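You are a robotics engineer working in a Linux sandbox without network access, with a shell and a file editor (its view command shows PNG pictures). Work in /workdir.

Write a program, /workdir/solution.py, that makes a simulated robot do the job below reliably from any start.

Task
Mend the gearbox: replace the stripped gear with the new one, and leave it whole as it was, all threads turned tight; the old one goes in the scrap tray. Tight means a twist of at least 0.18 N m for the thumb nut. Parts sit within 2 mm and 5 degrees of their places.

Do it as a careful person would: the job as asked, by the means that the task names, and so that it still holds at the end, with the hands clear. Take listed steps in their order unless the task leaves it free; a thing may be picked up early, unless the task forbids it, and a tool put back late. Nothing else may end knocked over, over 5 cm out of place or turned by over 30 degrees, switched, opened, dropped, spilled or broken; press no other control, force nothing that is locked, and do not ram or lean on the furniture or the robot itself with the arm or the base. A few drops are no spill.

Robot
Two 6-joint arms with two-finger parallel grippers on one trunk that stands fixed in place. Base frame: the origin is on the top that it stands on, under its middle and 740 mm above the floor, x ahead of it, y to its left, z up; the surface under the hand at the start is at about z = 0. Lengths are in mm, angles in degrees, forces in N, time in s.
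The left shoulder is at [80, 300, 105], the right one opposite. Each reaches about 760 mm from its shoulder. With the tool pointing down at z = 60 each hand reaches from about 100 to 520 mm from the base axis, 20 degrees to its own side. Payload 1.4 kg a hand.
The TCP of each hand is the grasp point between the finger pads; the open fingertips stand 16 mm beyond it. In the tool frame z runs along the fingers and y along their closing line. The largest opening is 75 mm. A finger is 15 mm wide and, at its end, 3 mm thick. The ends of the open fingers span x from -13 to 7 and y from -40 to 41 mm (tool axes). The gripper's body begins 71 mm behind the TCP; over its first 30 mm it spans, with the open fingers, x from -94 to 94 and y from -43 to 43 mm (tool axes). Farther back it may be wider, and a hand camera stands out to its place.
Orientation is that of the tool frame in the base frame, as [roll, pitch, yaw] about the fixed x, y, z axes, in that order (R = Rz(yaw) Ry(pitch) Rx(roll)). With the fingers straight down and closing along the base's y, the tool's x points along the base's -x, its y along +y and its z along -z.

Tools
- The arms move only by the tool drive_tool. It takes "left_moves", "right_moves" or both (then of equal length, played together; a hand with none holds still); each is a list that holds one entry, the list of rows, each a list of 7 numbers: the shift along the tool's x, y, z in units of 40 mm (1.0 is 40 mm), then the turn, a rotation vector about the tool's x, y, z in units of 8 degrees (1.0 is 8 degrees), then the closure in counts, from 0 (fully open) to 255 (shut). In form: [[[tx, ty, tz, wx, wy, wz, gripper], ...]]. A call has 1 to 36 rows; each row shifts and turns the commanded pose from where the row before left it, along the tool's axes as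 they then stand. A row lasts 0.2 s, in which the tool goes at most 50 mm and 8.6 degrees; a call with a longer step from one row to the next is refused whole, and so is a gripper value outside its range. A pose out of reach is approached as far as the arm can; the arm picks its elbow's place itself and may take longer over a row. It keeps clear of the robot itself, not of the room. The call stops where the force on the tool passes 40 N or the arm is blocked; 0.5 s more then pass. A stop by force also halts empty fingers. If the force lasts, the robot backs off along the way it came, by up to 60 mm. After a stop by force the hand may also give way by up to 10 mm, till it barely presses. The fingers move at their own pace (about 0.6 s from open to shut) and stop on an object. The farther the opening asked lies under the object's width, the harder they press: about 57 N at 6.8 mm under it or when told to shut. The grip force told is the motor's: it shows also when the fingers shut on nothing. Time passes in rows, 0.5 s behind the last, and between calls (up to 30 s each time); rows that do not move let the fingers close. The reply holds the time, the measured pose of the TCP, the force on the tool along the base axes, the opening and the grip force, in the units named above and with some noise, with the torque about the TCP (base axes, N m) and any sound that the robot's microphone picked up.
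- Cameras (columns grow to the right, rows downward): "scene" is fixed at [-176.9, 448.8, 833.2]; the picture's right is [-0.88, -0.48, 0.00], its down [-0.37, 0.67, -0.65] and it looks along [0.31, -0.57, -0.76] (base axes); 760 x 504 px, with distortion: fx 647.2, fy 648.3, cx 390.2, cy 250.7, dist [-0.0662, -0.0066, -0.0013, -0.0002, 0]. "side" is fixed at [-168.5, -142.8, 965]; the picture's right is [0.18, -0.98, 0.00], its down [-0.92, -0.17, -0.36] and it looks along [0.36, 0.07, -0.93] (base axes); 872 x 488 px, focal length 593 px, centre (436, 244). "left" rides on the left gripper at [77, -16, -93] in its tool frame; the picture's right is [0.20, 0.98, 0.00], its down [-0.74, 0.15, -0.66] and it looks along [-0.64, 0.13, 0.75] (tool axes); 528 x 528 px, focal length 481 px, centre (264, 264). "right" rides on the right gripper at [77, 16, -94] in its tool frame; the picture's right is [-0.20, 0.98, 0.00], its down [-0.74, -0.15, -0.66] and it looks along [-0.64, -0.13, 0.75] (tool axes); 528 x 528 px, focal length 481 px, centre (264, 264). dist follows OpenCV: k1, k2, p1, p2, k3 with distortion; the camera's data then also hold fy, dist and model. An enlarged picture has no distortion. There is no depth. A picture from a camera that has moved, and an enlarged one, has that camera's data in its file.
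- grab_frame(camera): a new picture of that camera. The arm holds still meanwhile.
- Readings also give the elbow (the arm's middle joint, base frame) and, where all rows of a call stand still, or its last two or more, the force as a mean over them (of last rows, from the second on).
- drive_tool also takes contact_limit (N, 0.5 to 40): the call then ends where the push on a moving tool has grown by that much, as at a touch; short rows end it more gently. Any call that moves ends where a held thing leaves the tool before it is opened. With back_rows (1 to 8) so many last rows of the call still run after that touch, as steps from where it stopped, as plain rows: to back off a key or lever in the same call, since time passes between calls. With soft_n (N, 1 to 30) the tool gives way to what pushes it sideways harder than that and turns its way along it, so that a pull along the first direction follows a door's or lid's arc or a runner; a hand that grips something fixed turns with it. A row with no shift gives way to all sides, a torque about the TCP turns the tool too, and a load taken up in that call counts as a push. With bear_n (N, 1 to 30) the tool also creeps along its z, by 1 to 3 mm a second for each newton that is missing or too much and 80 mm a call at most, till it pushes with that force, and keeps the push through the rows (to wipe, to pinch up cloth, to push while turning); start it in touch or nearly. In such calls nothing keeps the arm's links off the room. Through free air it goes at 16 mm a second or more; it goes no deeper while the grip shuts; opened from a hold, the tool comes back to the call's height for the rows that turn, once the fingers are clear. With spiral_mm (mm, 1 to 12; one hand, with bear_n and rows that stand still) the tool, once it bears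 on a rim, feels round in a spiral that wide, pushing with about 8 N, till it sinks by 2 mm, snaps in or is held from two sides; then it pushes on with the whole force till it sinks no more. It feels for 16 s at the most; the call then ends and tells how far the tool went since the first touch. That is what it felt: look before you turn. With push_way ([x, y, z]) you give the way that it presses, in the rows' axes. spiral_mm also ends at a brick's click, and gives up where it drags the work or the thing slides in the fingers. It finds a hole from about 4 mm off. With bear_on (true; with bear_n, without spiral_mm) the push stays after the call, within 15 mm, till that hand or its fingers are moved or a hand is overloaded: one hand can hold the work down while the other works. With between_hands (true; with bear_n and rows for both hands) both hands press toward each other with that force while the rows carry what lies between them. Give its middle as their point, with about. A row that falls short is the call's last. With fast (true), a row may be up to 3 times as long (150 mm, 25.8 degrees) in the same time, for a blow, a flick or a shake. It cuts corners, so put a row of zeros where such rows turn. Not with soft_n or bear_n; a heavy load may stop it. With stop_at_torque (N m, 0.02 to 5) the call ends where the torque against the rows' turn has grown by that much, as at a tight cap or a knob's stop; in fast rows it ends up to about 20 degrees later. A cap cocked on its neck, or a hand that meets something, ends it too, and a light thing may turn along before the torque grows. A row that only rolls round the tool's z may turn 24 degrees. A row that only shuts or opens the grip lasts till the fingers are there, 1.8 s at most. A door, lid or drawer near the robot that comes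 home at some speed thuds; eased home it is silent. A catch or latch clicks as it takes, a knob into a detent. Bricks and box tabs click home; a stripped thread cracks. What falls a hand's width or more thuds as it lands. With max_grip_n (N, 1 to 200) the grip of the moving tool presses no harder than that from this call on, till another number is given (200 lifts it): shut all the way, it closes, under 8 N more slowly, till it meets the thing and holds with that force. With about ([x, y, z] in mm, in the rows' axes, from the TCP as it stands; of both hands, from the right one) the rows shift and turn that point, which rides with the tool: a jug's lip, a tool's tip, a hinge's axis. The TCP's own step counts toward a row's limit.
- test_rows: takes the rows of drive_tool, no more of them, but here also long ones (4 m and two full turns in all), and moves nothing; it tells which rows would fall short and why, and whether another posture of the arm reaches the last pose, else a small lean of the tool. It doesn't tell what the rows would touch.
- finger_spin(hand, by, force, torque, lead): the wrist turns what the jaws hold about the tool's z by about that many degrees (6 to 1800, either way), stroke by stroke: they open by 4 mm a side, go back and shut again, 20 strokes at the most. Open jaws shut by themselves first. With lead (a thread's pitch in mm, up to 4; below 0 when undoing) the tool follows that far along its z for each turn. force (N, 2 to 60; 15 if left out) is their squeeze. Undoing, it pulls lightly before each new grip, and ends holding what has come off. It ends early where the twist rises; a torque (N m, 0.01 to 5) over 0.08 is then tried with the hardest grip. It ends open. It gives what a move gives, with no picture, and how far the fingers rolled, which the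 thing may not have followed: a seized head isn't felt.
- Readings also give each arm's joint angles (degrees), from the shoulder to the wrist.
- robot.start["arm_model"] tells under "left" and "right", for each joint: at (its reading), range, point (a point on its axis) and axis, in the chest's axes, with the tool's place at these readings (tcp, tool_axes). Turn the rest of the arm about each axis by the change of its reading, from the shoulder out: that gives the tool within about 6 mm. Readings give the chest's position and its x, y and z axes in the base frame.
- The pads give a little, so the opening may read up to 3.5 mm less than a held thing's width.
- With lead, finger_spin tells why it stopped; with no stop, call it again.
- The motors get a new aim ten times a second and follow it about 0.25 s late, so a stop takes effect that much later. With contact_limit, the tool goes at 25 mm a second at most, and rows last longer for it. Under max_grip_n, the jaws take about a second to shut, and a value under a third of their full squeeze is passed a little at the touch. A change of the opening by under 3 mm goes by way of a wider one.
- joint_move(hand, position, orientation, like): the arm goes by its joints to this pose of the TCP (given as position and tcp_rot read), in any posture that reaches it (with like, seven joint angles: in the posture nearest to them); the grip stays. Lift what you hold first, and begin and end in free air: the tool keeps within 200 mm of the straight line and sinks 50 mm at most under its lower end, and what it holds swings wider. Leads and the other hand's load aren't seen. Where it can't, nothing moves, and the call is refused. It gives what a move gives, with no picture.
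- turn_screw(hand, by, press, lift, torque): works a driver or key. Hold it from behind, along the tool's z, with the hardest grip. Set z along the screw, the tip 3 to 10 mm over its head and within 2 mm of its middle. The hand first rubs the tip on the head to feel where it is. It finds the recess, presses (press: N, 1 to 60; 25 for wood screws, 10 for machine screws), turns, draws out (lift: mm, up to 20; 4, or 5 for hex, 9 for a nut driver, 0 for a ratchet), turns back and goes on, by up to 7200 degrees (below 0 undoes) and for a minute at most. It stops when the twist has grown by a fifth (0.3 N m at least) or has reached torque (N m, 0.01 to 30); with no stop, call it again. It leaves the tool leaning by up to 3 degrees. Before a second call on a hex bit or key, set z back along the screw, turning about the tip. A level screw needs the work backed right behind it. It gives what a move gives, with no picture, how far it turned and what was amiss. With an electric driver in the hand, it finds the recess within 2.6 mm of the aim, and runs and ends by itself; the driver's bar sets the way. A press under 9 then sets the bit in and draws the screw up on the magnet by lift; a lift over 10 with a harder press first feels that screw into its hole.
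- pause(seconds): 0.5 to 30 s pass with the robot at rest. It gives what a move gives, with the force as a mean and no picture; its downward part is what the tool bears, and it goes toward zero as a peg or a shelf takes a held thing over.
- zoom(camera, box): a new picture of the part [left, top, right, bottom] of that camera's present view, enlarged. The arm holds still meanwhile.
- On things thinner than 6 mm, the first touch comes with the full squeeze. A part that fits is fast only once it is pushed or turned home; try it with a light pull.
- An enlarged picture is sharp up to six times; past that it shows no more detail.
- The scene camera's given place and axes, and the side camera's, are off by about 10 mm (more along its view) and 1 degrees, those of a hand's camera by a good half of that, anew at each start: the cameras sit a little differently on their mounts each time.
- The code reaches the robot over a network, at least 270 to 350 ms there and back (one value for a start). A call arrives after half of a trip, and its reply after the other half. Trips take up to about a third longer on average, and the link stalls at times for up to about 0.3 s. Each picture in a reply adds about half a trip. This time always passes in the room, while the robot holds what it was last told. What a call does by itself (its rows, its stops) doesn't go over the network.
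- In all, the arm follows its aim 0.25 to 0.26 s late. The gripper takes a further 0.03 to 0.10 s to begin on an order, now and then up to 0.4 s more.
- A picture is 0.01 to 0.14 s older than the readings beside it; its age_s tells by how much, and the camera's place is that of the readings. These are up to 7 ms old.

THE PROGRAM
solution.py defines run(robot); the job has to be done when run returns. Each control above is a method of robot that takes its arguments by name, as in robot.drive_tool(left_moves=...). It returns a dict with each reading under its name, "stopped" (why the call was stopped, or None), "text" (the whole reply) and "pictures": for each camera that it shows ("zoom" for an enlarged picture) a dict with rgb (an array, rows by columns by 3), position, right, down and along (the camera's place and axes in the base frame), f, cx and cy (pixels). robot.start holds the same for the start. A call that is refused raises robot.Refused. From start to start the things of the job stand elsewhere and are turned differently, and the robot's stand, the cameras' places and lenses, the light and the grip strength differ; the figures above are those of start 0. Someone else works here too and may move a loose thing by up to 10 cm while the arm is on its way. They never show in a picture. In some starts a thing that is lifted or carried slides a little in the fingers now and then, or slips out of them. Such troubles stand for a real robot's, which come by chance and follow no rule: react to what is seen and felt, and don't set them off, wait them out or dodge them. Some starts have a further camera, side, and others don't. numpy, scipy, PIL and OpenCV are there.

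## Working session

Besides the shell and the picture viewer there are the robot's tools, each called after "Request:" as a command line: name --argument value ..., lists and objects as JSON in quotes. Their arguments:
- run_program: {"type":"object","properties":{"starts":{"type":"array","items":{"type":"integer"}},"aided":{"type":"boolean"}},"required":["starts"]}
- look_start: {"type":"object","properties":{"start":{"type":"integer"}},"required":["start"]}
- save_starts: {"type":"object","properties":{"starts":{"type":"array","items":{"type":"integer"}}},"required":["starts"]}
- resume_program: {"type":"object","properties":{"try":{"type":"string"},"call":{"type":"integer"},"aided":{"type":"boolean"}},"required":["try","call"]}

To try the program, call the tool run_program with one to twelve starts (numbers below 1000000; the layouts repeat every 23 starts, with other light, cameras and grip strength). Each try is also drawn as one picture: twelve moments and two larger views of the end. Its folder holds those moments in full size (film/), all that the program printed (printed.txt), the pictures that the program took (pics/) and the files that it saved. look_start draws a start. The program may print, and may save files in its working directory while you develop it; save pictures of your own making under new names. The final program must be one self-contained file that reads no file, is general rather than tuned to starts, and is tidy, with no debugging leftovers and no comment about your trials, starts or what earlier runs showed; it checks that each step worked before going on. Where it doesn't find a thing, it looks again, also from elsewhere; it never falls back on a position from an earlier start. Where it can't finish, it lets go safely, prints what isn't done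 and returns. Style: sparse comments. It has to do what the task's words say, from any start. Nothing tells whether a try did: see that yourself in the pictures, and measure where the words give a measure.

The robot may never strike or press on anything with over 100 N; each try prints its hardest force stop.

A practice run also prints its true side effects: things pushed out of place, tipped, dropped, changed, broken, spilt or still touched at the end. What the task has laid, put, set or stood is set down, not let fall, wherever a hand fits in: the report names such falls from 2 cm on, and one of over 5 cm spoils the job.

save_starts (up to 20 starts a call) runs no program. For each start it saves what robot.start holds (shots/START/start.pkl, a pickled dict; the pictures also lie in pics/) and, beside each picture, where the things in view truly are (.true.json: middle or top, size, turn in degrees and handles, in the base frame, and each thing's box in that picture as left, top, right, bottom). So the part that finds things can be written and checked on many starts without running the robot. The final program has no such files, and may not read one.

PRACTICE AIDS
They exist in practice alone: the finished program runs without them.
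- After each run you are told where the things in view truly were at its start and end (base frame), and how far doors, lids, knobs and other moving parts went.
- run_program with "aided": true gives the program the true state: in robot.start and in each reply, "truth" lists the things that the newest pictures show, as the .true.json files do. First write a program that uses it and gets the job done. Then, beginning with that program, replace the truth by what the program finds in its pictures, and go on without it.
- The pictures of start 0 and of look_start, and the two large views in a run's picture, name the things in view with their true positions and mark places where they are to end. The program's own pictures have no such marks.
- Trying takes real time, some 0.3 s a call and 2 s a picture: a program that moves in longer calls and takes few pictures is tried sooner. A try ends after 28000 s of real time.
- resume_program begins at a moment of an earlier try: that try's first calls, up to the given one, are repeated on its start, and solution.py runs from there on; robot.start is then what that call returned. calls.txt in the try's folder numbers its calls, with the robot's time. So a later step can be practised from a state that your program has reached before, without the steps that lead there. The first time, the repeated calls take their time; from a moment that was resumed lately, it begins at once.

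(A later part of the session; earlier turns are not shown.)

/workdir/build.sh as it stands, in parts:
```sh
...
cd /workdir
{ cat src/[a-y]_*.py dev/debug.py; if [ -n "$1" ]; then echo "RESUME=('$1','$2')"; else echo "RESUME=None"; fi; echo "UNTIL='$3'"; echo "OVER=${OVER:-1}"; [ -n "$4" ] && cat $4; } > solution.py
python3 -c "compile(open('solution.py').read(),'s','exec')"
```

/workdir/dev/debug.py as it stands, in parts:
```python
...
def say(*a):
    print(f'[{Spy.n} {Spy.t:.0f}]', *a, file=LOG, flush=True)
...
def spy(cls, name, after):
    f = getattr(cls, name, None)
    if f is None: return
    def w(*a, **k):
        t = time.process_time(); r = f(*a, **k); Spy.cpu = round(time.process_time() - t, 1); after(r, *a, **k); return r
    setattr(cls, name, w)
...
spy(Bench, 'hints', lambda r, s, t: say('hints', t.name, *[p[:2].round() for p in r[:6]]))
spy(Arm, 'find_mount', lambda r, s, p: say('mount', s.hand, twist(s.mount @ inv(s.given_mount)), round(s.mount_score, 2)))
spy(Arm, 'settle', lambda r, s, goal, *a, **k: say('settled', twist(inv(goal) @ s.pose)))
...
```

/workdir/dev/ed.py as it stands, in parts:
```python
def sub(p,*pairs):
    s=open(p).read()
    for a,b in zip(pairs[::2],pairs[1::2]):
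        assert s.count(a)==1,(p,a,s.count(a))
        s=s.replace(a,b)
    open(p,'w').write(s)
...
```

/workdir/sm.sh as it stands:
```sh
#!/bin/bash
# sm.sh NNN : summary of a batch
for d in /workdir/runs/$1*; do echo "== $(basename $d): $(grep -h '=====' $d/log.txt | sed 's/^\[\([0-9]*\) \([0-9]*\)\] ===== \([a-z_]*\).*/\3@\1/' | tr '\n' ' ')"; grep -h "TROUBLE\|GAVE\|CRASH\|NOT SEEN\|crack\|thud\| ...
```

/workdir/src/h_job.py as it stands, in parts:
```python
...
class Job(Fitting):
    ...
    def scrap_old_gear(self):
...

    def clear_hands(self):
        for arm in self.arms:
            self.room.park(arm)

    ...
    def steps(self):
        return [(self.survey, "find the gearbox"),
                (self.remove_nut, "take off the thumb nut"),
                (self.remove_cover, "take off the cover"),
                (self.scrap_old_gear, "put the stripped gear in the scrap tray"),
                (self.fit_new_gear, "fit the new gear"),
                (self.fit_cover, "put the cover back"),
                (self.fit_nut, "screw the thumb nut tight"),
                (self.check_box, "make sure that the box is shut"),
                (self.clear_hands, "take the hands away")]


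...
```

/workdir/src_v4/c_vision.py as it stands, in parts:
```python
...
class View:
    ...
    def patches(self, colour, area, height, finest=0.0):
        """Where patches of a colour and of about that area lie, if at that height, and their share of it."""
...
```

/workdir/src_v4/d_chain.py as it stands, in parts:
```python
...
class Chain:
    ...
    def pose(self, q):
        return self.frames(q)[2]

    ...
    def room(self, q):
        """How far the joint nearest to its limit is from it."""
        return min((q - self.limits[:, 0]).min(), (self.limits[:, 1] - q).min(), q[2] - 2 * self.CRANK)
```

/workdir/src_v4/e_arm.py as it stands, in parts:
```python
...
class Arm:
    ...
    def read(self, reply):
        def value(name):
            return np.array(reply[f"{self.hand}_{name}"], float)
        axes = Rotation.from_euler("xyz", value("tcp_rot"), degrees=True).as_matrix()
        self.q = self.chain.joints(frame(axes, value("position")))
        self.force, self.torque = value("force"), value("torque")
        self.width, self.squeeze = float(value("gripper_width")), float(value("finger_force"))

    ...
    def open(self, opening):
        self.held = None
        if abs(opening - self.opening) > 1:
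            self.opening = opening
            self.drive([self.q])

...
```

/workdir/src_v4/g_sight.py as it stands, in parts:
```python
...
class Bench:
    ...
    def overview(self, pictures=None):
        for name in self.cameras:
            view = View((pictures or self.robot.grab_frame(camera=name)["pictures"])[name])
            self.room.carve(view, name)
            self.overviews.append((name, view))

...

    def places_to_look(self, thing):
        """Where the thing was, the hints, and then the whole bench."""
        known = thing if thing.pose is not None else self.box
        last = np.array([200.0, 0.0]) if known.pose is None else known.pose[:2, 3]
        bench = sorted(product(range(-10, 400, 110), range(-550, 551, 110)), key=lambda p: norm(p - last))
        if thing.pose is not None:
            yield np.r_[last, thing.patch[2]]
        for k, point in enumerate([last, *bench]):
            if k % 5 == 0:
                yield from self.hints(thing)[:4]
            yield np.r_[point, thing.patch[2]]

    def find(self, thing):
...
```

Request:
run_program --starts '[235,301,302,303,304,308,309,310,311,312,313,318]'

```text
start 235: the program ran to its end; ended at 828 s after 579 calls; force stops 0; side effects: none; picture: runs/029_start235/film.png
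truly, at the start (base frame, mm): wrist gearbox middle [297.0, -442.0, 46.0], turned -92.0 degrees; steel pinion middle [298.0, -407.0, 56.0], turned -77.0 degrees; output gear middle [295.0, -487.0, 56.0], turned -83.0 degrees; new gear middle [78.0, -109.0, 10.0], turned -63.0 degrees; clear cover middle [297.0, -442.0, 76.0], turned -92.0 degrees; thumb nut middle [297.0, -442.0, 93.0], turned -92.0 degrees; stripped gear middle [297.0, -442.0, 56.0], turned -92.0 degrees; scrap tray top [206.0, -81.0, 4.0], turned -92.0 degrees; leaflet middle [456.0, -255.0, 133.0], turned -91.0 degrees; lid middle [525.0, 140.0, 153.0], turned -80.0 degrees; spacer sleeve middle [260.0, 190.0, 15.0], turned -80.0 degrees; penetrating oil can middle [525.0, 140.0, 81.0], turned -80.0 degrees; scrap tray middle [206.0, -81.0, 15.0], turned -92.0 degrees; parts bin middle [525.0, 630.0, 63.0], turned -93.0 degrees; parts bin middle [525.0, -610.0, 63.0], turned -90.0 degrees
truly, at the end (base frame, mm): wrist gearbox middle [297.0, -442.0, 46.0], turned -92.0 degrees; steel pinion middle [298.0, -407.0, 56.0], turned -60.0 degrees; output gear middle [295.0, -488.0, 56.0], turned -73.0 degrees; new gear middle [296.0, -442.0, 56.0], turned -171.0 degrees; clear cover middle [296.0, -442.0, 76.0], turned -92.0 degrees; thumb nut middle [297.0, -442.0, 93.0], turned -52.0 degrees; stripped gear middle [203.0, -77.0, 14.0], turned 67.0 degrees; scrap tray top [206.0, -81.0, 4.0], turned -92.0 degrees; spacer sleeve middle [260.0, 190.0, 15.0], turned -80.0 degrees; leaflet middle [456.0, -255.0, 133.0], turned -91.0 degrees; scrap tray middle [206.0, -81.0, 15.0], turned -92.0 degrees; parts bin middle [525.0, -610.0, 63.0], turned -90.0 degrees; parts bin middle [525.0, 630.0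, 63.0], turned -93.0 degrees; lid middle [525.0, 140.0, 153.0], turned -80.0 degrees; penetrating oil can middle [525.0, 140.0, 81.0], turned -80.0 degrees

start 301: the program ran to its end; ended at 607 s after 411 calls; force stops 0; side effects: none; picture: runs/029_start301/film.png
truly, at the start (base frame, mm): wrist gearbox middle [269.0, -161.0, 46.0], turned -116.0 degrees; steel pinion middle [285.0, -130.0, 56.0], turned -101.0 degrees; output gear middle [249.0, -202.0, 56.0], turned -107.0 degrees; new gear middle [21.0, -167.0, 10.0], turned -23.0 degrees; clear cover middle [269.0, -161.0, 76.0], turned -116.0 degrees; thumb nut middle [269.0, -161.0, 93.0], turned -116.0 degrees; stripped gear middle [269.0, -161.0, 56.0], turned -116.0 degrees; scrap tray top [210.0, 180.0, 4.0], turned -90.0 degrees; lid middle [525.0, 240.0, 153.0], turned -80.0 degrees; penetrating oil can middle [525.0, 240.0, 81.0], turned -80.0 degrees; spacer sleeve middle [260.0, 290.0, 15.0], turned -80.0 degrees; leaflet middle [520.0, -112.0, 133.0], turned -83.0 degrees; scrap tray middle [210.0, 180.0, 15.0], turned -90.0 degrees; parts bin middle [525.0, -510.0, 63.0], turned -90.0 degrees
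truly, at the end (base frame, mm): wrist gearbox middle [269.0, -161.0, 46.0], turned -116.0 degrees; steel pinion middle [285.0, -130.0, 56.0], turned -101.0 degrees; output gear middle [250.0, -202.0, 56.0], turned -107.0 degrees; new gear middle [269.0, -161.0, 56.0], turned -117.0 degrees; clear cover middle [270.0, -161.0, 76.0], turned -116.0 degrees; thumb nut middle [269.0, -161.0, 93.0], turned -68.0 degrees; stripped gear middle [210.0, 182.0, 14.0], turned 89.0 degrees; scrap tray top [210.0, 180.0, 4.0], turned -90.0 degrees; spacer sleeve middle [260.0, 290.0, 15.0], turned -80.0 degrees; scrap tray middle [210.0, 180.0, 15.0], turned -90.0 degrees; parts bin middle [525.0, -510.0, 63.0], turned -90.0 degrees; lid middle [525.0, 240.0, 153.0], turned -80.0 degrees; penetrating oil can middle [525.0, 240.0, 81.0], turned -80.0 degrees; leaflet middle [520.0, -112.0, 133.0], turned -83.0 degrees

start 302: the program ran to its end; ended at 666 s after 436 calls; force stops 0; side effects: none; picture: runs/029_start302/film.png
truly, at the start (base frame, mm): wrist gearbox middle [157.0, 97.0, 46.0], turned -60.0 degrees; steel pinion middle [139.0, 128.0, 56.0], turned -45.0 degrees; output gear middle [180.0, 58.0, 56.0], turned -51.0 degrees; new gear middle [82.0, -162.0, 10.0], turned 87.0 degrees; clear cover middle [157.0, 97.0, 76.0], turned -60.0 degrees; thumb nut middle [157.0, 97.0, 93.0], turned -60.0 degrees; stripped gear middle [157.0, 97.0, 56.0], turned -60.0 degrees; scrap tray top [210.0, 380.0, 4.0], turned -90.0 degrees; parts bin middle [525.0, -310.0, 63.0], turned -90.0 degrees; scrap tray middle [210.0, 380.0, 15.0], turned -90.0 degrees; spacer sleeve middle [260.0, 490.0, 15.0], turned -80.0 degrees; lid middle [525.0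, 440.0, 153.0], turned -80.0 degrees; penetrating oil can middle [525.0, 440.0, 81.0], turned -80.0 degrees; leaflet middle [414.0, 38.0, 133.0], turned -89.0 degrees
truly, at the end (base frame, mm): wrist gearbox middle [157.0, 97.0, 46.0], turned -60.0 degrees; steel pinion middle [139.0, 128.0, 56.0], turned -45.0 degrees; output gear middle [180.0, 58.0, 56.0], turned -51.0 degrees; new gear middle [157.0, 98.0, 56.0], turned 120.0 degrees; clear cover middle [157.0, 97.0, 76.0], turned -60.0 degrees; thumb nut middle [157.0, 97.0, 93.0], turned -36.0 degrees; stripped gear middle [209.0, 382.0, 14.0], turned 127.0 degrees; scrap tray top [210.0, 380.0, 4.0], turned -90.0 degrees; scrap tray middle [210.0, 380.0, 15.0], turned -90.0 degrees; spacer sleeve middle [260.0, 490.0, 15.0], turned -80.0 degrees; lid middle [525.0, 440.0, 153.0], turned -80.0 degrees; penetrating oil can middle [525.0, 440.0, 81.0], turned -80.0 degrees; knurled nut middle [245.0, -758.0, 7.0], turned -90.0 degrees; parts bin middle [525.0, -310.0, 63.0], turned -90.0 degrees; knurled nut middle [245.0, -814.0, 7.0], turned -90.0 degrees; parts bin middle [525.0, -690.0, 63.0], turned -87.0 degrees

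start 303: the program ran to its end; ended at 614 s after 415 calls; force stops 0; side effects: none; picture: runs/029_start303/film.png
truly, at the start (base frame, mm): wrist gearbox middle [265.0, -46.0, 46.0], turned -71.0 degrees; steel pinion middle [253.0, -12.0, 56.0], turned -56.0 degrees; output gear middle [279.0, -89.0, 56.0], turned -62.0 degrees; new gear middle [180.0, -217.0, 10.0], turned 105.0 degrees; clear cover middle [265.0, -46.0, 76.0], turned -71.0 degrees; thumb nut middle [265.0, -46.0, 93.0], turned -71.0 degrees; stripped gear middle [265.0, -46.0, 56.0], turned -71.0 degrees; scrap tray top [210.0, 180.0, 4.0], turned -90.0 degrees; lid middle [525.0, 240.0, 153.0], turned -80.0 degrees; leaflet middle [500.0, -134.0, 133.0], turned -94.0 degrees; penetrating oil can middle [525.0, 240.0, 81.0], turned -80.0 degrees; spacer sleeve middle [260.0, 290.0, 15.0], turned -80.0 degrees; scrap tray middle [210.0, 180.0, 15.0], turned -90.0 degrees; parts bin middle [525.0, -510.0, 63.0], turned -90.0 degrees
truly, at the end (base frame, mm): wrist gearbox middle [265.0, -46.0, 46.0], turned -71.0 degrees; steel pinion middle [253.0, -12.0, 56.0], turned -56.0 degrees; output gear middle [279.0, -89.0, 56.0], turned -63.0 degrees; new gear middle [265.0, -46.0, 56.0], turned 64.0 degrees; clear cover middle [265.0, -46.0, 76.0], turned -71.0 degrees; thumb nut middle [265.0, -46.0, 93.0], turned -33.0 degrees; stripped gear middle [201.0, 187.0, 14.0], turned -11.0 degrees; scrap tray top [210.0, 180.0, 4.0], turned -90.0 degrees; spacer sleeve middle [260.0, 290.0, 15.0], turned -80.0 degrees; scrap tray middle [210.0, 180.0, 15.0], turned -90.0 degrees; parts bin middle [525.0, -510.0, 63.0], turned -90.0 degrees; lid middle [525.0, 240.0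, 153.0], turned -80.0 degrees; penetrating oil can middle [525.0, 240.0, 81.0], turned -80.0 degrees; leaflet middle [500.0, -134.0, 133.0], turned -94.0 degrees

start 304: the program ran to its end; ended at 827 s after 576 calls; force stops 0; side effects: none; picture: runs/029_start304/film.png
truly, at the start (base frame, mm): wrist gearbox middle [297.0, -442.0, 46.0], turned -92.0 degrees; steel pinion middle [298.0, -407.0, 56.0], turned -77.0 degrees; output gear middle [295.0, -487.0, 56.0], turned -83.0 degrees; new gear middle [78.0, -109.0, 10.0], turned -63.0 degrees; clear cover middle [297.0, -442.0, 76.0], turned -92.0 degrees; thumb nut middle [297.0, -442.0, 93.0], turned -92.0 degrees; stripped gear middle [297.0, -442.0, 56.0], turned -92.0 degrees; scrap tray top [206.0, -81.0, 4.0], turned -92.0 degrees; leaflet middle [456.0, -255.0, 133.0], turned -91.0 degrees; lid middle [525.0, 140.0, 153.0], turned -80.0 degrees; spacer sleeve middle [260.0, 190.0, 15.0], turned -80.0 degrees; penetrating oil can middle [525.0, 140.0, 81.0], turned -80.0 degrees; scrap tray middle [206.0, -81.0, 15.0], turned -92.0 degrees; parts bin middle [525.0, 630.0, 63.0], turned -93.0 degrees; parts bin middle [525.0, -610.0, 63.0], turned -90.0 degrees
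truly, at the end (base frame, mm): wrist gearbox middle [297.0, -442.0, 46.0], turned -92.0 degrees; steel pinion middle [298.0, -407.0, 56.0], turned -60.0 degrees; output gear middle [295.0, -488.0, 56.0], turned -92.0 degrees; new gear middle [297.0, -442.0, 56.0], turned 166.0 degrees; clear cover middle [297.0, -442.0, 76.0], turned -92.0 degrees; thumb nut middle [297.0, -442.0, 93.0], turned 83.0 degrees; stripped gear middle [206.0, -75.0, 14.0], turned 65.0 degrees; scrap tray top [206.0, -81.0, 4.0], turned -92.0 degrees; spacer sleeve middle [260.0, 190.0, 15.0], turned -80.0 degrees; leaflet middle [456.0, -255.0, 133.0], turned -91.0 degrees; scrap tray middle [206.0, -81.0, 15.0], turned -92.0 degrees; parts bin middle [525.0, -610.0, 63.0], turned -90.0 degrees; parts bin middle [525.0, 630.0, 63.0], turned -93.0 degrees; lid middle [525.0, 140.0, 153.0], turned -80.0 degrees; penetrating oil can middle [525.0, 140.0, 81.0], turned -80.0 degrees

start 308: the program ran to its end; ended at 583 s after 375 calls; force stops 0; side effects: none; picture: runs/029_start308/film.png
truly, at the start (base frame, mm): wrist gearbox middle [171.0, -123.0, 46.0], turned -101.0 degrees; steel pinion middle [178.0, -89.0, 56.0], turned -86.0 degrees; output gear middle [162.0, -168.0, 56.0], turned -92.0 degrees; new gear middle [288.0, -278.0, 10.0], turned -74.0 degrees; clear cover middle [171.0, -123.0, 76.0], turned -101.0 degrees; thumb nut middle [171.0, -123.0, 93.0], turned -101.0 degrees; stripped gear middle [171.0, -123.0, 56.0], turned -101.0 degrees; scrap tray top [210.0, 130.0, 4.0], turned -90.0 degrees; lid middle [525.0, 190.0, 153.0], turned -80.0 degrees; penetrating oil can middle [525.0, 190.0, 81.0], turned -80.0 degrees; leaflet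 middle [520.0, -168.0, 133.0], turned -89.0 degrees; spacer sleeve middle [260.0, 240.0, 15.0], turned -80.0 degrees; scrap tray middle [210.0, 130.0, 15.0], turned -90.0 degrees; parts bin middle [525.0, -560.0, 63.0], turned -90.0 degrees; parts bin middle [525.0, 680.0, 63.0], turned -93.0 degrees
truly, at the end (base frame, mm): wrist gearbox middle [172.0, -124.0, 46.0], turned -101.0 degrees; steel pinion middle [179.0, -89.0, 56.0], turned -87.0 degrees; output gear middle [163.0, -168.0, 56.0], turned -92.0 degrees; new gear middle [172.0, -123.0, 56.0], turned 171.0 degrees; clear cover middle [172.0, -124.0, 76.0], turned -101.0 degrees; thumb nut middle [172.0, -124.0, 93.0], turned -40.0 degrees; stripped gear middle [211.0, 132.0, 14.0], turned 30.0 degrees; scrap tray top [210.0, 130.0, 4.0], turned -90.0 degrees; spacer sleeve middle [260.0, 240.0, 15.0], turned -80.0 degrees; scrap tray middle [210.0, 130.0, 15.0], turned -90.0 degrees; parts bin middle [525.0, -560.0, 63.0], turned -90.0 degrees; lid middle [525.0, 190.0, 153.0], turned -80.0 degrees; penetrating oil can middle [525.0, 190.0, 81.0], turned -80.0 degrees; leaflet middle [520.0, -168.0, 133.0], turned -89.0 degrees; parts bin middle [525.0, 680.0, 63.0], turned -93.0 degrees

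start 309: the program ran to its end; ended at 672 s after 423 calls; force stops 0; side effects: none; picture: runs/029_start309/film.png
truly, at the start (base frame, mm): wrist gearbox middle [153.0, -51.0, 46.0], turned -82.0 degrees; steel pinion middle [148.0, -16.0, 56.0], turned -67.0 degrees; output gear middle [160.0, -96.0, 56.0], turned -73.0 degrees; new gear middle [299.0, -227.0, 10.0], turned -145.0 degrees; clear cover middle [153.0, -51.0, 76.0], turned -82.0 degrees; thumb nut middle [153.0, -51.0, 93.0], turned -82.0 degrees; stripped gear middle [153.0, -51.0, 56.0], turned -82.0 degrees; scrap tray top [210.0, 180.0, 4.0], turned -90.0 degrees; lid middle [525.0, 240.0, 153.0], turned -80.0 degrees; penetrating oil can middle [525.0, 240.0, 81.0], turned -80.0 degrees; spacer sleeve middle [260.0, 290.0, 15.0], turned -80.0 degrees; leaflet middle [469.0, -149.0, 133.0], turned -91.0 degrees; scrap tray middle [210.0, 180.0, 15.0], turned -90.0 degrees; parts bin middle [525.0, -510.0, 63.0], turned -90.0 degrees
truly, at the end (base frame, mm): wrist gearbox middle [156.0, -52.0, 46.0], turned -84.0 degrees; steel pinion middle [152.0, -16.0, 56.0], turned -69.0 degrees; output gear middle [161.0, -97.0, 56.0], turned -75.0 degrees; new gear middle [156.0, -52.0, 56.0], turned 96.0 degrees; clear cover middle [156.0, -52.0, 76.0], turned -84.0 degrees; thumb nut middle [156.0, -52.0, 93.0], turned -43.0 degrees; stripped gear middle [209.0, 181.0, 14.0], turned 170.0 degrees; scrap tray top [210.0, 180.0, 4.0], turned -90.0 degrees; spacer sleeve middle [260.0, 290.0, 15.0], turned -80.0 degrees; scrap tray middle [210.0, 180.0, 15.0], turned -90.0 degrees; parts bin middle [525.0, -510.0, 63.0], turned -90.0 degrees; lid middle [525.0, 240.0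, 153.0], turned -80.0 degrees; penetrating oil can middle [525.0, 240.0, 81.0], turned -80.0 degrees; leaflet middle [469.0, -149.0, 133.0], turned -91.0 degrees

start 310: the program ran to its end; ended at 614 s after 398 calls; force stops 0; side effects: none; picture: runs/029_start310/film.png
truly, at the start (base frame, mm): wrist gearbox middle [153.0, 149.0, 46.0], turned -108.0 degrees; steel pinion middle [164.0, 183.0, 56.0], turned -93.0 degrees; output gear middle [139.0, 106.0, 56.0], turned -99.0 degrees; new gear middle [107.0, -70.0, 10.0], turned -10.0 degrees; clear cover middle [153.0, 149.0, 76.0], turned -108.0 degrees; thumb nut middle [153.0, 149.0, 93.0], turned -108.0 degrees; stripped gear middle [153.0, 149.0, 56.0], turned -108.0 degrees; scrap tray top [210.0, 380.0, 4.0], turned -90.0 degrees; parts bin middle [525.0, -310.0, 63.0], turned -90.0 degrees; scrap tray middle [210.0, 380.0, 15.0], turned -90.0 degrees; spacer sleeve middle [260.0, 490.0, 15.0], turned -80.0 degrees; lid middle [525.0, 440.0, 153.0], turned -80.0 degrees; leaflet middle [455.0, 81.0, 133.0], turned -98.0 degrees; penetrating oil can middle [525.0, 440.0, 81.0], turned -80.0 degrees
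truly, at the end (base frame, mm): wrist gearbox middle [154.0, 149.0, 46.0], turned -108.0 degrees; steel pinion middle [164.0, 183.0, 56.0], turned -92.0 degrees; output gear middle [140.0, 106.0, 56.0], turned -98.0 degrees; new gear middle [153.0, 149.0, 56.0], turned 49.0 degrees; clear cover middle [153.0, 149.0, 76.0], turned -108.0 degrees; thumb nut middle [154.0, 149.0, 93.0], turned -145.0 degrees; stripped gear middle [209.0, 381.0, 14.0], turned -93.0 degrees; scrap tray top [210.0, 380.0, 4.0], turned -90.0 degrees; scrap tray middle [210.0, 380.0, 15.0], turned -90.0 degrees; spacer sleeve middle [260.0, 490.0, 15.0], turned -80.0 degrees; lid middle [525.0, 440.0, 153.0], turned -80.0 degrees; penetrating oil can middle [525.0, 440.0, 81.0], turned -80.0 degrees; parts bin middle [525.0, -310.0, 63.0], turned -90.0 degrees; knurled nut middle [245.0, -758.0, 7.0], turned -90.0 degrees; leaflet middle [455.0, 81.0, 133.0], turned -98.0 degrees; parts bin middle [525.0, -690.0, 63.0], turned -87.0 degrees

start 311: the program ran to its end; ended at 670 s after 434 calls; force stops 0; side effects: none; picture: runs/029_start311/film.png
truly, at the start (base frame, mm): wrist gearbox middle [142.0, -23.0, 46.0], turned -122.0 degrees; steel pinion middle [160.0, 7.0, 56.0], turned -107.0 degrees; output gear middle [118.0, -61.0, 56.0], turned -113.0 degrees; new gear middle [3.0, -175.0, 10.0], turned 126.0 degrees; clear cover middle [142.0, -23.0, 76.0], turned -122.0 degrees; thumb nut middle [142.0, -23.0, 93.0], turned -122.0 degrees; stripped gear middle [142.0, -23.0, 56.0], turned -122.0 degrees; scrap tray top [210.0, 180.0, 4.0], turned -90.0 degrees; leaflet middle [495.0, -205.0, 133.0], turned -93.0 degrees; lid middle [525.0, 240.0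, 153.0], turned -80.0 degrees; penetrating oil can middle [525.0, 240.0, 81.0], turned -80.0 degrees; spacer sleeve middle [260.0, 290.0, 15.0], turned -80.0 degrees; scrap tray middle [210.0, 180.0, 15.0], turned -90.0 degrees; parts bin middle [525.0, -510.0, 63.0], turned -90.0 degrees
truly, at the end (base frame, mm): wrist gearbox middle [138.0, -20.0, 46.0], turned -126.0 degrees; steel pinion middle [159.0, 8.0, 56.0], turned -111.0 degrees; output gear middle [111.0, -57.0, 56.0], turned -117.0 degrees; new gear middle [138.0, -20.0, 56.0], turned 99.0 degrees; clear cover middle [138.0, -20.0, 76.0], turned -126.0 degrees; thumb nut middle [138.0, -20.0, 93.0], turned -10.0 degrees; stripped gear middle [210.0, 181.0, 14.0], turned 10.0 degrees; scrap tray top [210.0, 180.0, 4.0], turned -90.0 degrees; spacer sleeve middle [260.0, 290.0, 15.0], turned -80.0 degrees; scrap tray middle [210.0, 180.0, 15.0], turned -90.0 degrees; parts bin middle [525.0, -510.0, 63.0], turned -90.0 degrees; lid middle [525.0, 240.0, 153.0], turned -80.0 degrees; leaflet middle [495.0, -205.0, 133.0], turned -93.0 degrees; penetrating oil can middle [525.0, 240.0, 81.0], turned -80.0 degrees

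start 312: the program ran to its end; ended at 657 s after 442 calls; force stops 0; side effects: none; picture: runs/029_start312/film.png
truly, at the start (base frame, mm): wrist gearbox middle [209.0, -120.0, 46.0], turned -70.0 degrees; steel pinion middle [197.0, -87.0, 56.0], turned -55.0 degrees; output gear middle [224.0, -163.0, 56.0], turned -61.0 degrees; new gear middle [98.0, -18.0, 10.0], turned -32.0 degrees; clear cover middle [209.0, -120.0, 76.0], turned -70.0 degrees; thumb nut middle [209.0, -120.0, 93.0], turned -70.0 degrees; stripped gear middle [209.0, -120.0, 56.0], turned -70.0 degrees; scrap tray top [210.0, 180.0, 4.0], turned -90.0 degrees; lid middle [525.0, 240.0, 153.0], turned -80.0 degrees; penetrating oil can middle [525.0, 240.0, 81.0], turned -80.0 degrees; leaflet middle [445.0, -194.0, 133.0], turned -81.0 degrees; spacer sleeve middle [260.0, 290.0, 15.0], turned -80.0 degrees; scrap tray middle [210.0, 180.0, 15.0], turned -90.0 degrees; parts bin middle [525.0, -510.0, 63.0], turned -90.0 degrees
truly, at the end (base frame, mm): wrist gearbox middle [213.0, -121.0, 46.0], turned -74.0 degrees; steel pinion middle [203.0, -87.0, 56.0], turned -59.0 degrees; output gear middle [226.0, -164.0, 56.0], turned -65.0 degrees; new gear middle [213.0, -121.0, 56.0], turned -51.0 degrees; clear cover middle [213.0, -121.0, 76.0], turned -74.0 degrees; thumb nut middle [213.0, -121.0, 93.0], turned -30.0 degrees; stripped gear middle [208.0, 183.0, 14.0], turned -150.0 degrees; scrap tray top [210.0, 180.0, 4.0], turned -90.0 degrees; scrap tray middle [210.0, 180.0, 15.0], turned -90.0 degrees; leaflet middle [445.0, -194.0, 133.0], turned -81.0 degrees; parts bin middle [525.0, -510.0, 63.0], turned -90.0 degrees; lid middle [525.0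, 240.0, 153.0], turned -80.0 degrees; penetrating oil can middle [525.0, 240.0, 81.0], turned -80.0 degrees

start 313: the program ran to its end; ended at 644 s after 405 calls; force stops 0; side effects: none; picture: runs/029_start313/film.png
truly, at the start (base frame, mm): wrist gearbox middle [191.0, 55.0, 46.0], turned -72.0 degrees; steel pinion middle [181.0, 89.0, 56.0], turned -57.0 degrees; output gear middle [205.0, 12.0, 56.0], turned -63.0 degrees; new gear middle [66.0, -134.0, 10.0], turned 166.0 degrees; clear cover middle [191.0, 55.0, 76.0], turned -72.0 degrees; thumb nut middle [191.0, 55.0, 93.0], turned -72.0 degrees; stripped gear middle [191.0, 55.0, 56.0], turned -72.0 degrees; scrap tray top [210.0, 380.0, 4.0], turned -90.0 degrees; lid middle [525.0, 440.0, 153.0], turned -80.0 degrees; penetrating oil can middle [525.0, 440.0, 81.0], turned -80.0 degrees; parts bin middle [525.0, -310.0, 63.0], turned -90.0 degrees; spacer sleeve middle [260.0, 490.0, 15.0], turned -80.0 degrees; scrap tray middle [210.0, 380.0, 15.0], turned -90.0 degrees; leaflet middle [435.0, 81.0, 133.0], turned -77.0 degrees; parts bin middle [525.0, -690.0, 63.0], turned -87.0 degrees
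truly, at the end (base frame, mm): wrist gearbox middle [191.0, 55.0, 46.0], turned -72.0 degrees; steel pinion middle [181.0, 89.0, 56.0], turned -54.0 degrees; output gear middle [205.0, 11.0, 56.0], turned -63.0 degrees; new gear middle [192.0, 55.0, 56.0], turned 152.0 degrees; clear cover middle [192.0, 55.0, 76.0], turned -72.0 degrees; thumb nut middle [191.0, 55.0, 93.0], turned -60.0 degrees; stripped gear middle [208.0, 381.0, 14.0], turned 127.0 degrees; scrap tray top [210.0, 380.0, 4.0], turned -90.0 degrees; scrap tray middle [210.0, 380.0, 15.0], turned -90.0 degrees; spacer sleeve middle [260.0, 490.0, 15.0], turned -80.0 degrees; lid middle [525.0, 440.0, 153.0], turned -80.0 degrees; penetrating oil can middle [525.0, 440.0, 81.0], turned -80.0 degrees; parts bin middle [525.0, -310.0, 63.0], turned -90.0 degrees; knurled nut middle [245.0, -758.0, 7.0], turned -90.0 degrees; leaflet middle [435.0, 81.0, 133.0], turned -77.0 degrees; knurled nut middle [245.0, -814.0, 7.0], turned -90.0 degrees

start 318: the program ran to its end; ended at 622 s after 398 calls; force stops 0; side effects: none; picture: runs/029_start318/film.png
truly, at the start (base frame, mm): wrist gearbox middle [174.0, 165.0, 46.0], turned -87.0 degrees; steel pinion middle [172.0, 200.0, 56.0], turned -72.0 degrees; output gear middle [177.0, 120.0, 56.0], turned -78.0 degrees; new gear middle [79.0, -65.0, 10.0], turned 60.0 degrees; clear cover middle [174.0, 165.0, 76.0], turned -87.0 degrees; thumb nut middle [174.0, 165.0, 93.0], turned -87.0 degrees; stripped gear middle [174.0, 165.0, 56.0], turned -87.0 degrees; scrap tray top [210.0, 380.0, 4.0], turned -90.0 degrees; parts bin middle [525.0, -310.0, 63.0], turned -90.0 degrees; scrap tray middle [210.0, 380.0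, 15.0], turned -90.0 degrees; spacer sleeve middle [260.0, 490.0, 15.0], turned -80.0 degrees; lid middle [525.0, 440.0, 153.0], turned -80.0 degrees; penetrating oil can middle [525.0, 440.0, 81.0], turned -80.0 degrees; leaflet middle [446.0, 65.0, 133.0], turned -87.0 degrees
truly, at the end (base frame, mm): wrist gearbox middle [174.0, 165.0, 46.0], turned -87.0 degrees; steel pinion middle [172.0, 201.0, 56.0], turned -73.0 degrees; output gear middle [176.0, 120.0, 56.0], turned -78.0 degrees; new gear middle [174.0, 165.0, 56.0], turned 138.0 degrees; clear cover middle [174.0, 165.0, 76.0], turned -87.0 degrees; thumb nut middle [174.0, 165.0, 93.0], turned 1.0 degrees; stripped gear middle [214.0, 380.0, 14.0], turned -24.0 degrees; scrap tray top [210.0, 380.0, 4.0], turned -90.0 degrees; scrap tray middle [210.0, 380.0, 15.0], turned -90.0 degrees; spacer sleeve middle [260.0, 490.0, 15.0], turned -80.0 degrees; lid middle [525.0, 440.0, 153.0], turned -80.0 degrees; penetrating oil can middle [525.0, 440.0, 81.0], turned -80.0 degrees; parts bin middle [525.0, -310.0, 63.0], turned -90.0 degrees; knurled nut middle [245.0, -758.0, 7.0], turned -90.0 degrees; knurled nut middle [245.0, -814.0, 7.0], turned -90.0 degrees; parts bin middle [525.0, -690.0, 63.0], turned -87.0 degrees
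```

```bash
cd /workdir && ./sm.sh 029 6
```

```text
== 029_start235: survey@0 remove_nut@22 remove_cover@224 scrap_old_gear@248 fit_new_gear@276 fit_cover@314 fit_nut@359 check_box@570 clear_hands@576 end@579 
[35 41] TROUBLE Bumped the right arm was stopped: out of reach drive<follow<settle<grip_nut<straddle_nut
   W53.9 W53.7 W79.3 W78.3 W80.9 W80.8 T0.16 T0.237 T0.233 T0.317 T0.38 
== 029_start301: survey@0 remove_nut@22 remove_cover@125 scrap_old_gear@148 fit_new_gear@216 fit_cover@251 fit_nut@276 check_box@402 clear_hands@408 end@411 
[191 288] TROUBLE Moved the stripped gear was not where it had been pick_up<fetch<put_in_tray<scrap_old_gear
   T0.137 T0.187 T0.267 T0.33 
== 029_start302: survey@0 remove_nut@22 remove_cover@135 scrap_old_gear@156 fit_new_gear@185 fit_cover@256 fit_nut@294 check_box@427 clear_hands@433 end@436 
[222 340] TROUBLE Moved the new gear was not where it had been pick_up<fetch<fit<fit_new_gear
   W79.9 W91.5 W69.0 T0.177 T0.153 T0.21 T0.283 T0.377 
== 029_start303: survey@0 remove_nut@22 remove_cover@124 scrap_old_gear@147 fit_new_gear@205 fit_cover@245 fit_nut@274 check_box@406 clear_hands@412 end@415 
   W89.8 T0.127 T0.207 T0.237 T0.253 T0.353 
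== 029_start304: survey@0 remove_nut@22 remove_cover@210 scrap_old_gear@232 fit_new_gear@261 fit_cover@310 fit_nut@342 check_box@567 clear_hands@573 end@576 
[347 486] look r thumb nut NOT SEEN 0.74
[352 492] TROUBLE Moved the thumb nut was not where it had been pick_up<fetch<fit_nut
   W80.4 W53.9 W53.6 W53.4 W81.1 T0.16 T0.203 T0.21 T0.287 T0.337 
== 029_start308: survey@0 remove_nut@22 remove_cover@117 scrap_old_gear@138 fit_new_gear@177 fit_cover@220 fit_nut@246 check_box@366 clear_hands@372 end@375 
[189 293] TROUBLE Moved the new gear was not where it had been pick_up<fetch<fit<fit_new_gear
   W64.8 W80.3 T0.133 T0.23 T0.277 T0.31 
== 029_start309: survey@0 remove_nut@22 remove_cover@125 scrap_old_gear@146 fit_new_gear@215 fit_cover@256 fit_nut@285 check_box@414 clear_hands@420 end@423 
[189 309] TROUBLE Moved the stripped gear was not where it had been pick_up<fetch<put_in_tray<scrap_old_gear
   W80.4 T0.103 T0.2 T0.253 T0.227 T0.4 
== 029_start310: survey@0 remove_nut@22 remove_cover@131 scrap_old_gear@152 fit_new_gear@181 fit_cover@230 fit_nut@260 check_box@389 clear_hands@395 end@398 
[199 309] TROUBLE Moved the new gear was not where it had been pick_up<fetch<fit<fit_new_gear
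   T0.117 T0.163 T0.23 T0.32 T0.363 
== 029_start311: survey@0 remove_nut@22 remove_cover@122 scrap_old_gear@141 fit_new_gear@209 fit_cover@245 fit_nut@269 check_box@425 clear_hands@431 end@434 
[183 303] TROUBLE Moved the stripped gear was not where it had been pick_up<fetch<put_in_tray<scrap_old_gear
[285 431] TROUBLE Slipped the thumb nut slipped out of the fingers drive<follow<travel<approach<go
   T0.16 T0.173 T0.203 T0.247 T0.38 T0.37 
== 029_start312: survey@0 remove_nut@22 remove_cover@121 scrap_old_gear@142 fit_new_gear@201 fit_cover@252 fit_nut@292 check_box@433 clear_hands@439 end@442 
[217 321] TROUBLE Moved the new gear was not where it had been pick_up<fetch<fit<fit_new_gear
   W80.0 W79.8 W80.3 W80.3 W80.3 T0.163 T0.167 T0.143 T0.273 T0.37 
== 029_start313: survey@0 remove_nut@22 remove_cover@127 scrap_old_gear@149 fit_new_gear@178 fit_cover@244 fit_nut@273 check_box@396 clear_hands@402 end@405 
   W64.1 T0.173 T0.197 T0.197 T0.317 T0.327 
== 029_start318: survey@0 remove_nut@22 remove_cover@128 scrap_old_gear@147 fit_new_gear@176 fit_cover@218 fit_nut@252 check_box@389 clear_hands@395 end@398 
[194 304] TROUBLE Moved the new gear was not where it had been pick_up<fetch<fit<fit_new_gear
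   W80.2 W79.2 T0.14 T0.17 T0.237 T0.253 T0.31 
```

```bash
cd /workdir && cat > /tmp/e.py <<'EOF'
exec(open('dev/ed.py').read())
sub('src/g_sight.py','''    def places_to_look(self, thing):
''','''    def lies_still(self, thing):
        """Whether a fixed camera shows a thing where it was left."""
        self.overview()
        return any(norm(point[:2] - self.room.misplaced.get(name, 0) - thing.pose[:2, 3]) < 25
                   for name, view in self.overviews[-len(self.cameras):] for point, _ in view.patches(*thing.patch[:3]))

    def places_to_look(self, thing):
''')
sub('src/h_job.py','''    def clear_hands(self):
''','''    def check_tray(self):
        self.clear_hands()
        if not self.lies_still(self.old):
            self.find(self.tray)
            self.find(self.old)
        self.scrap_old_gear()

    def clear_hands(self):
''','''                (self.clear_hands, "take the hands away")]''','''                (self.check_tray, "make sure that the stripped gear is still in the tray"),
                (self.clear_hands, "take the hands away")]''')
sub('dev/debug.py','''spy(Arm, 'find_mount\'''','''spy(Bench, 'lies_still', lambda r, s, t: say('STILL', r, [(n, (p[:2] - s.room.misplaced.get(n, 0) - t.pose[:2, 3]).round(), round(sh, 2)) for n, v in s.overviews[-len(s.cameras):] for p, sh in v.patches(*t.patch[:3]) if norm(p[:2] - t.pose[:2, 3]) < 120]))
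spy(Arm, 'find_mount\'''')
sub('sm.sh','''TROUBLE\\|GAVE''','''STILL\\|TROUBLE\\|GAVE''')
EOF
python3 /tmp/e.py; OVER=0 ./build.sh
```

```text
(no output)
```

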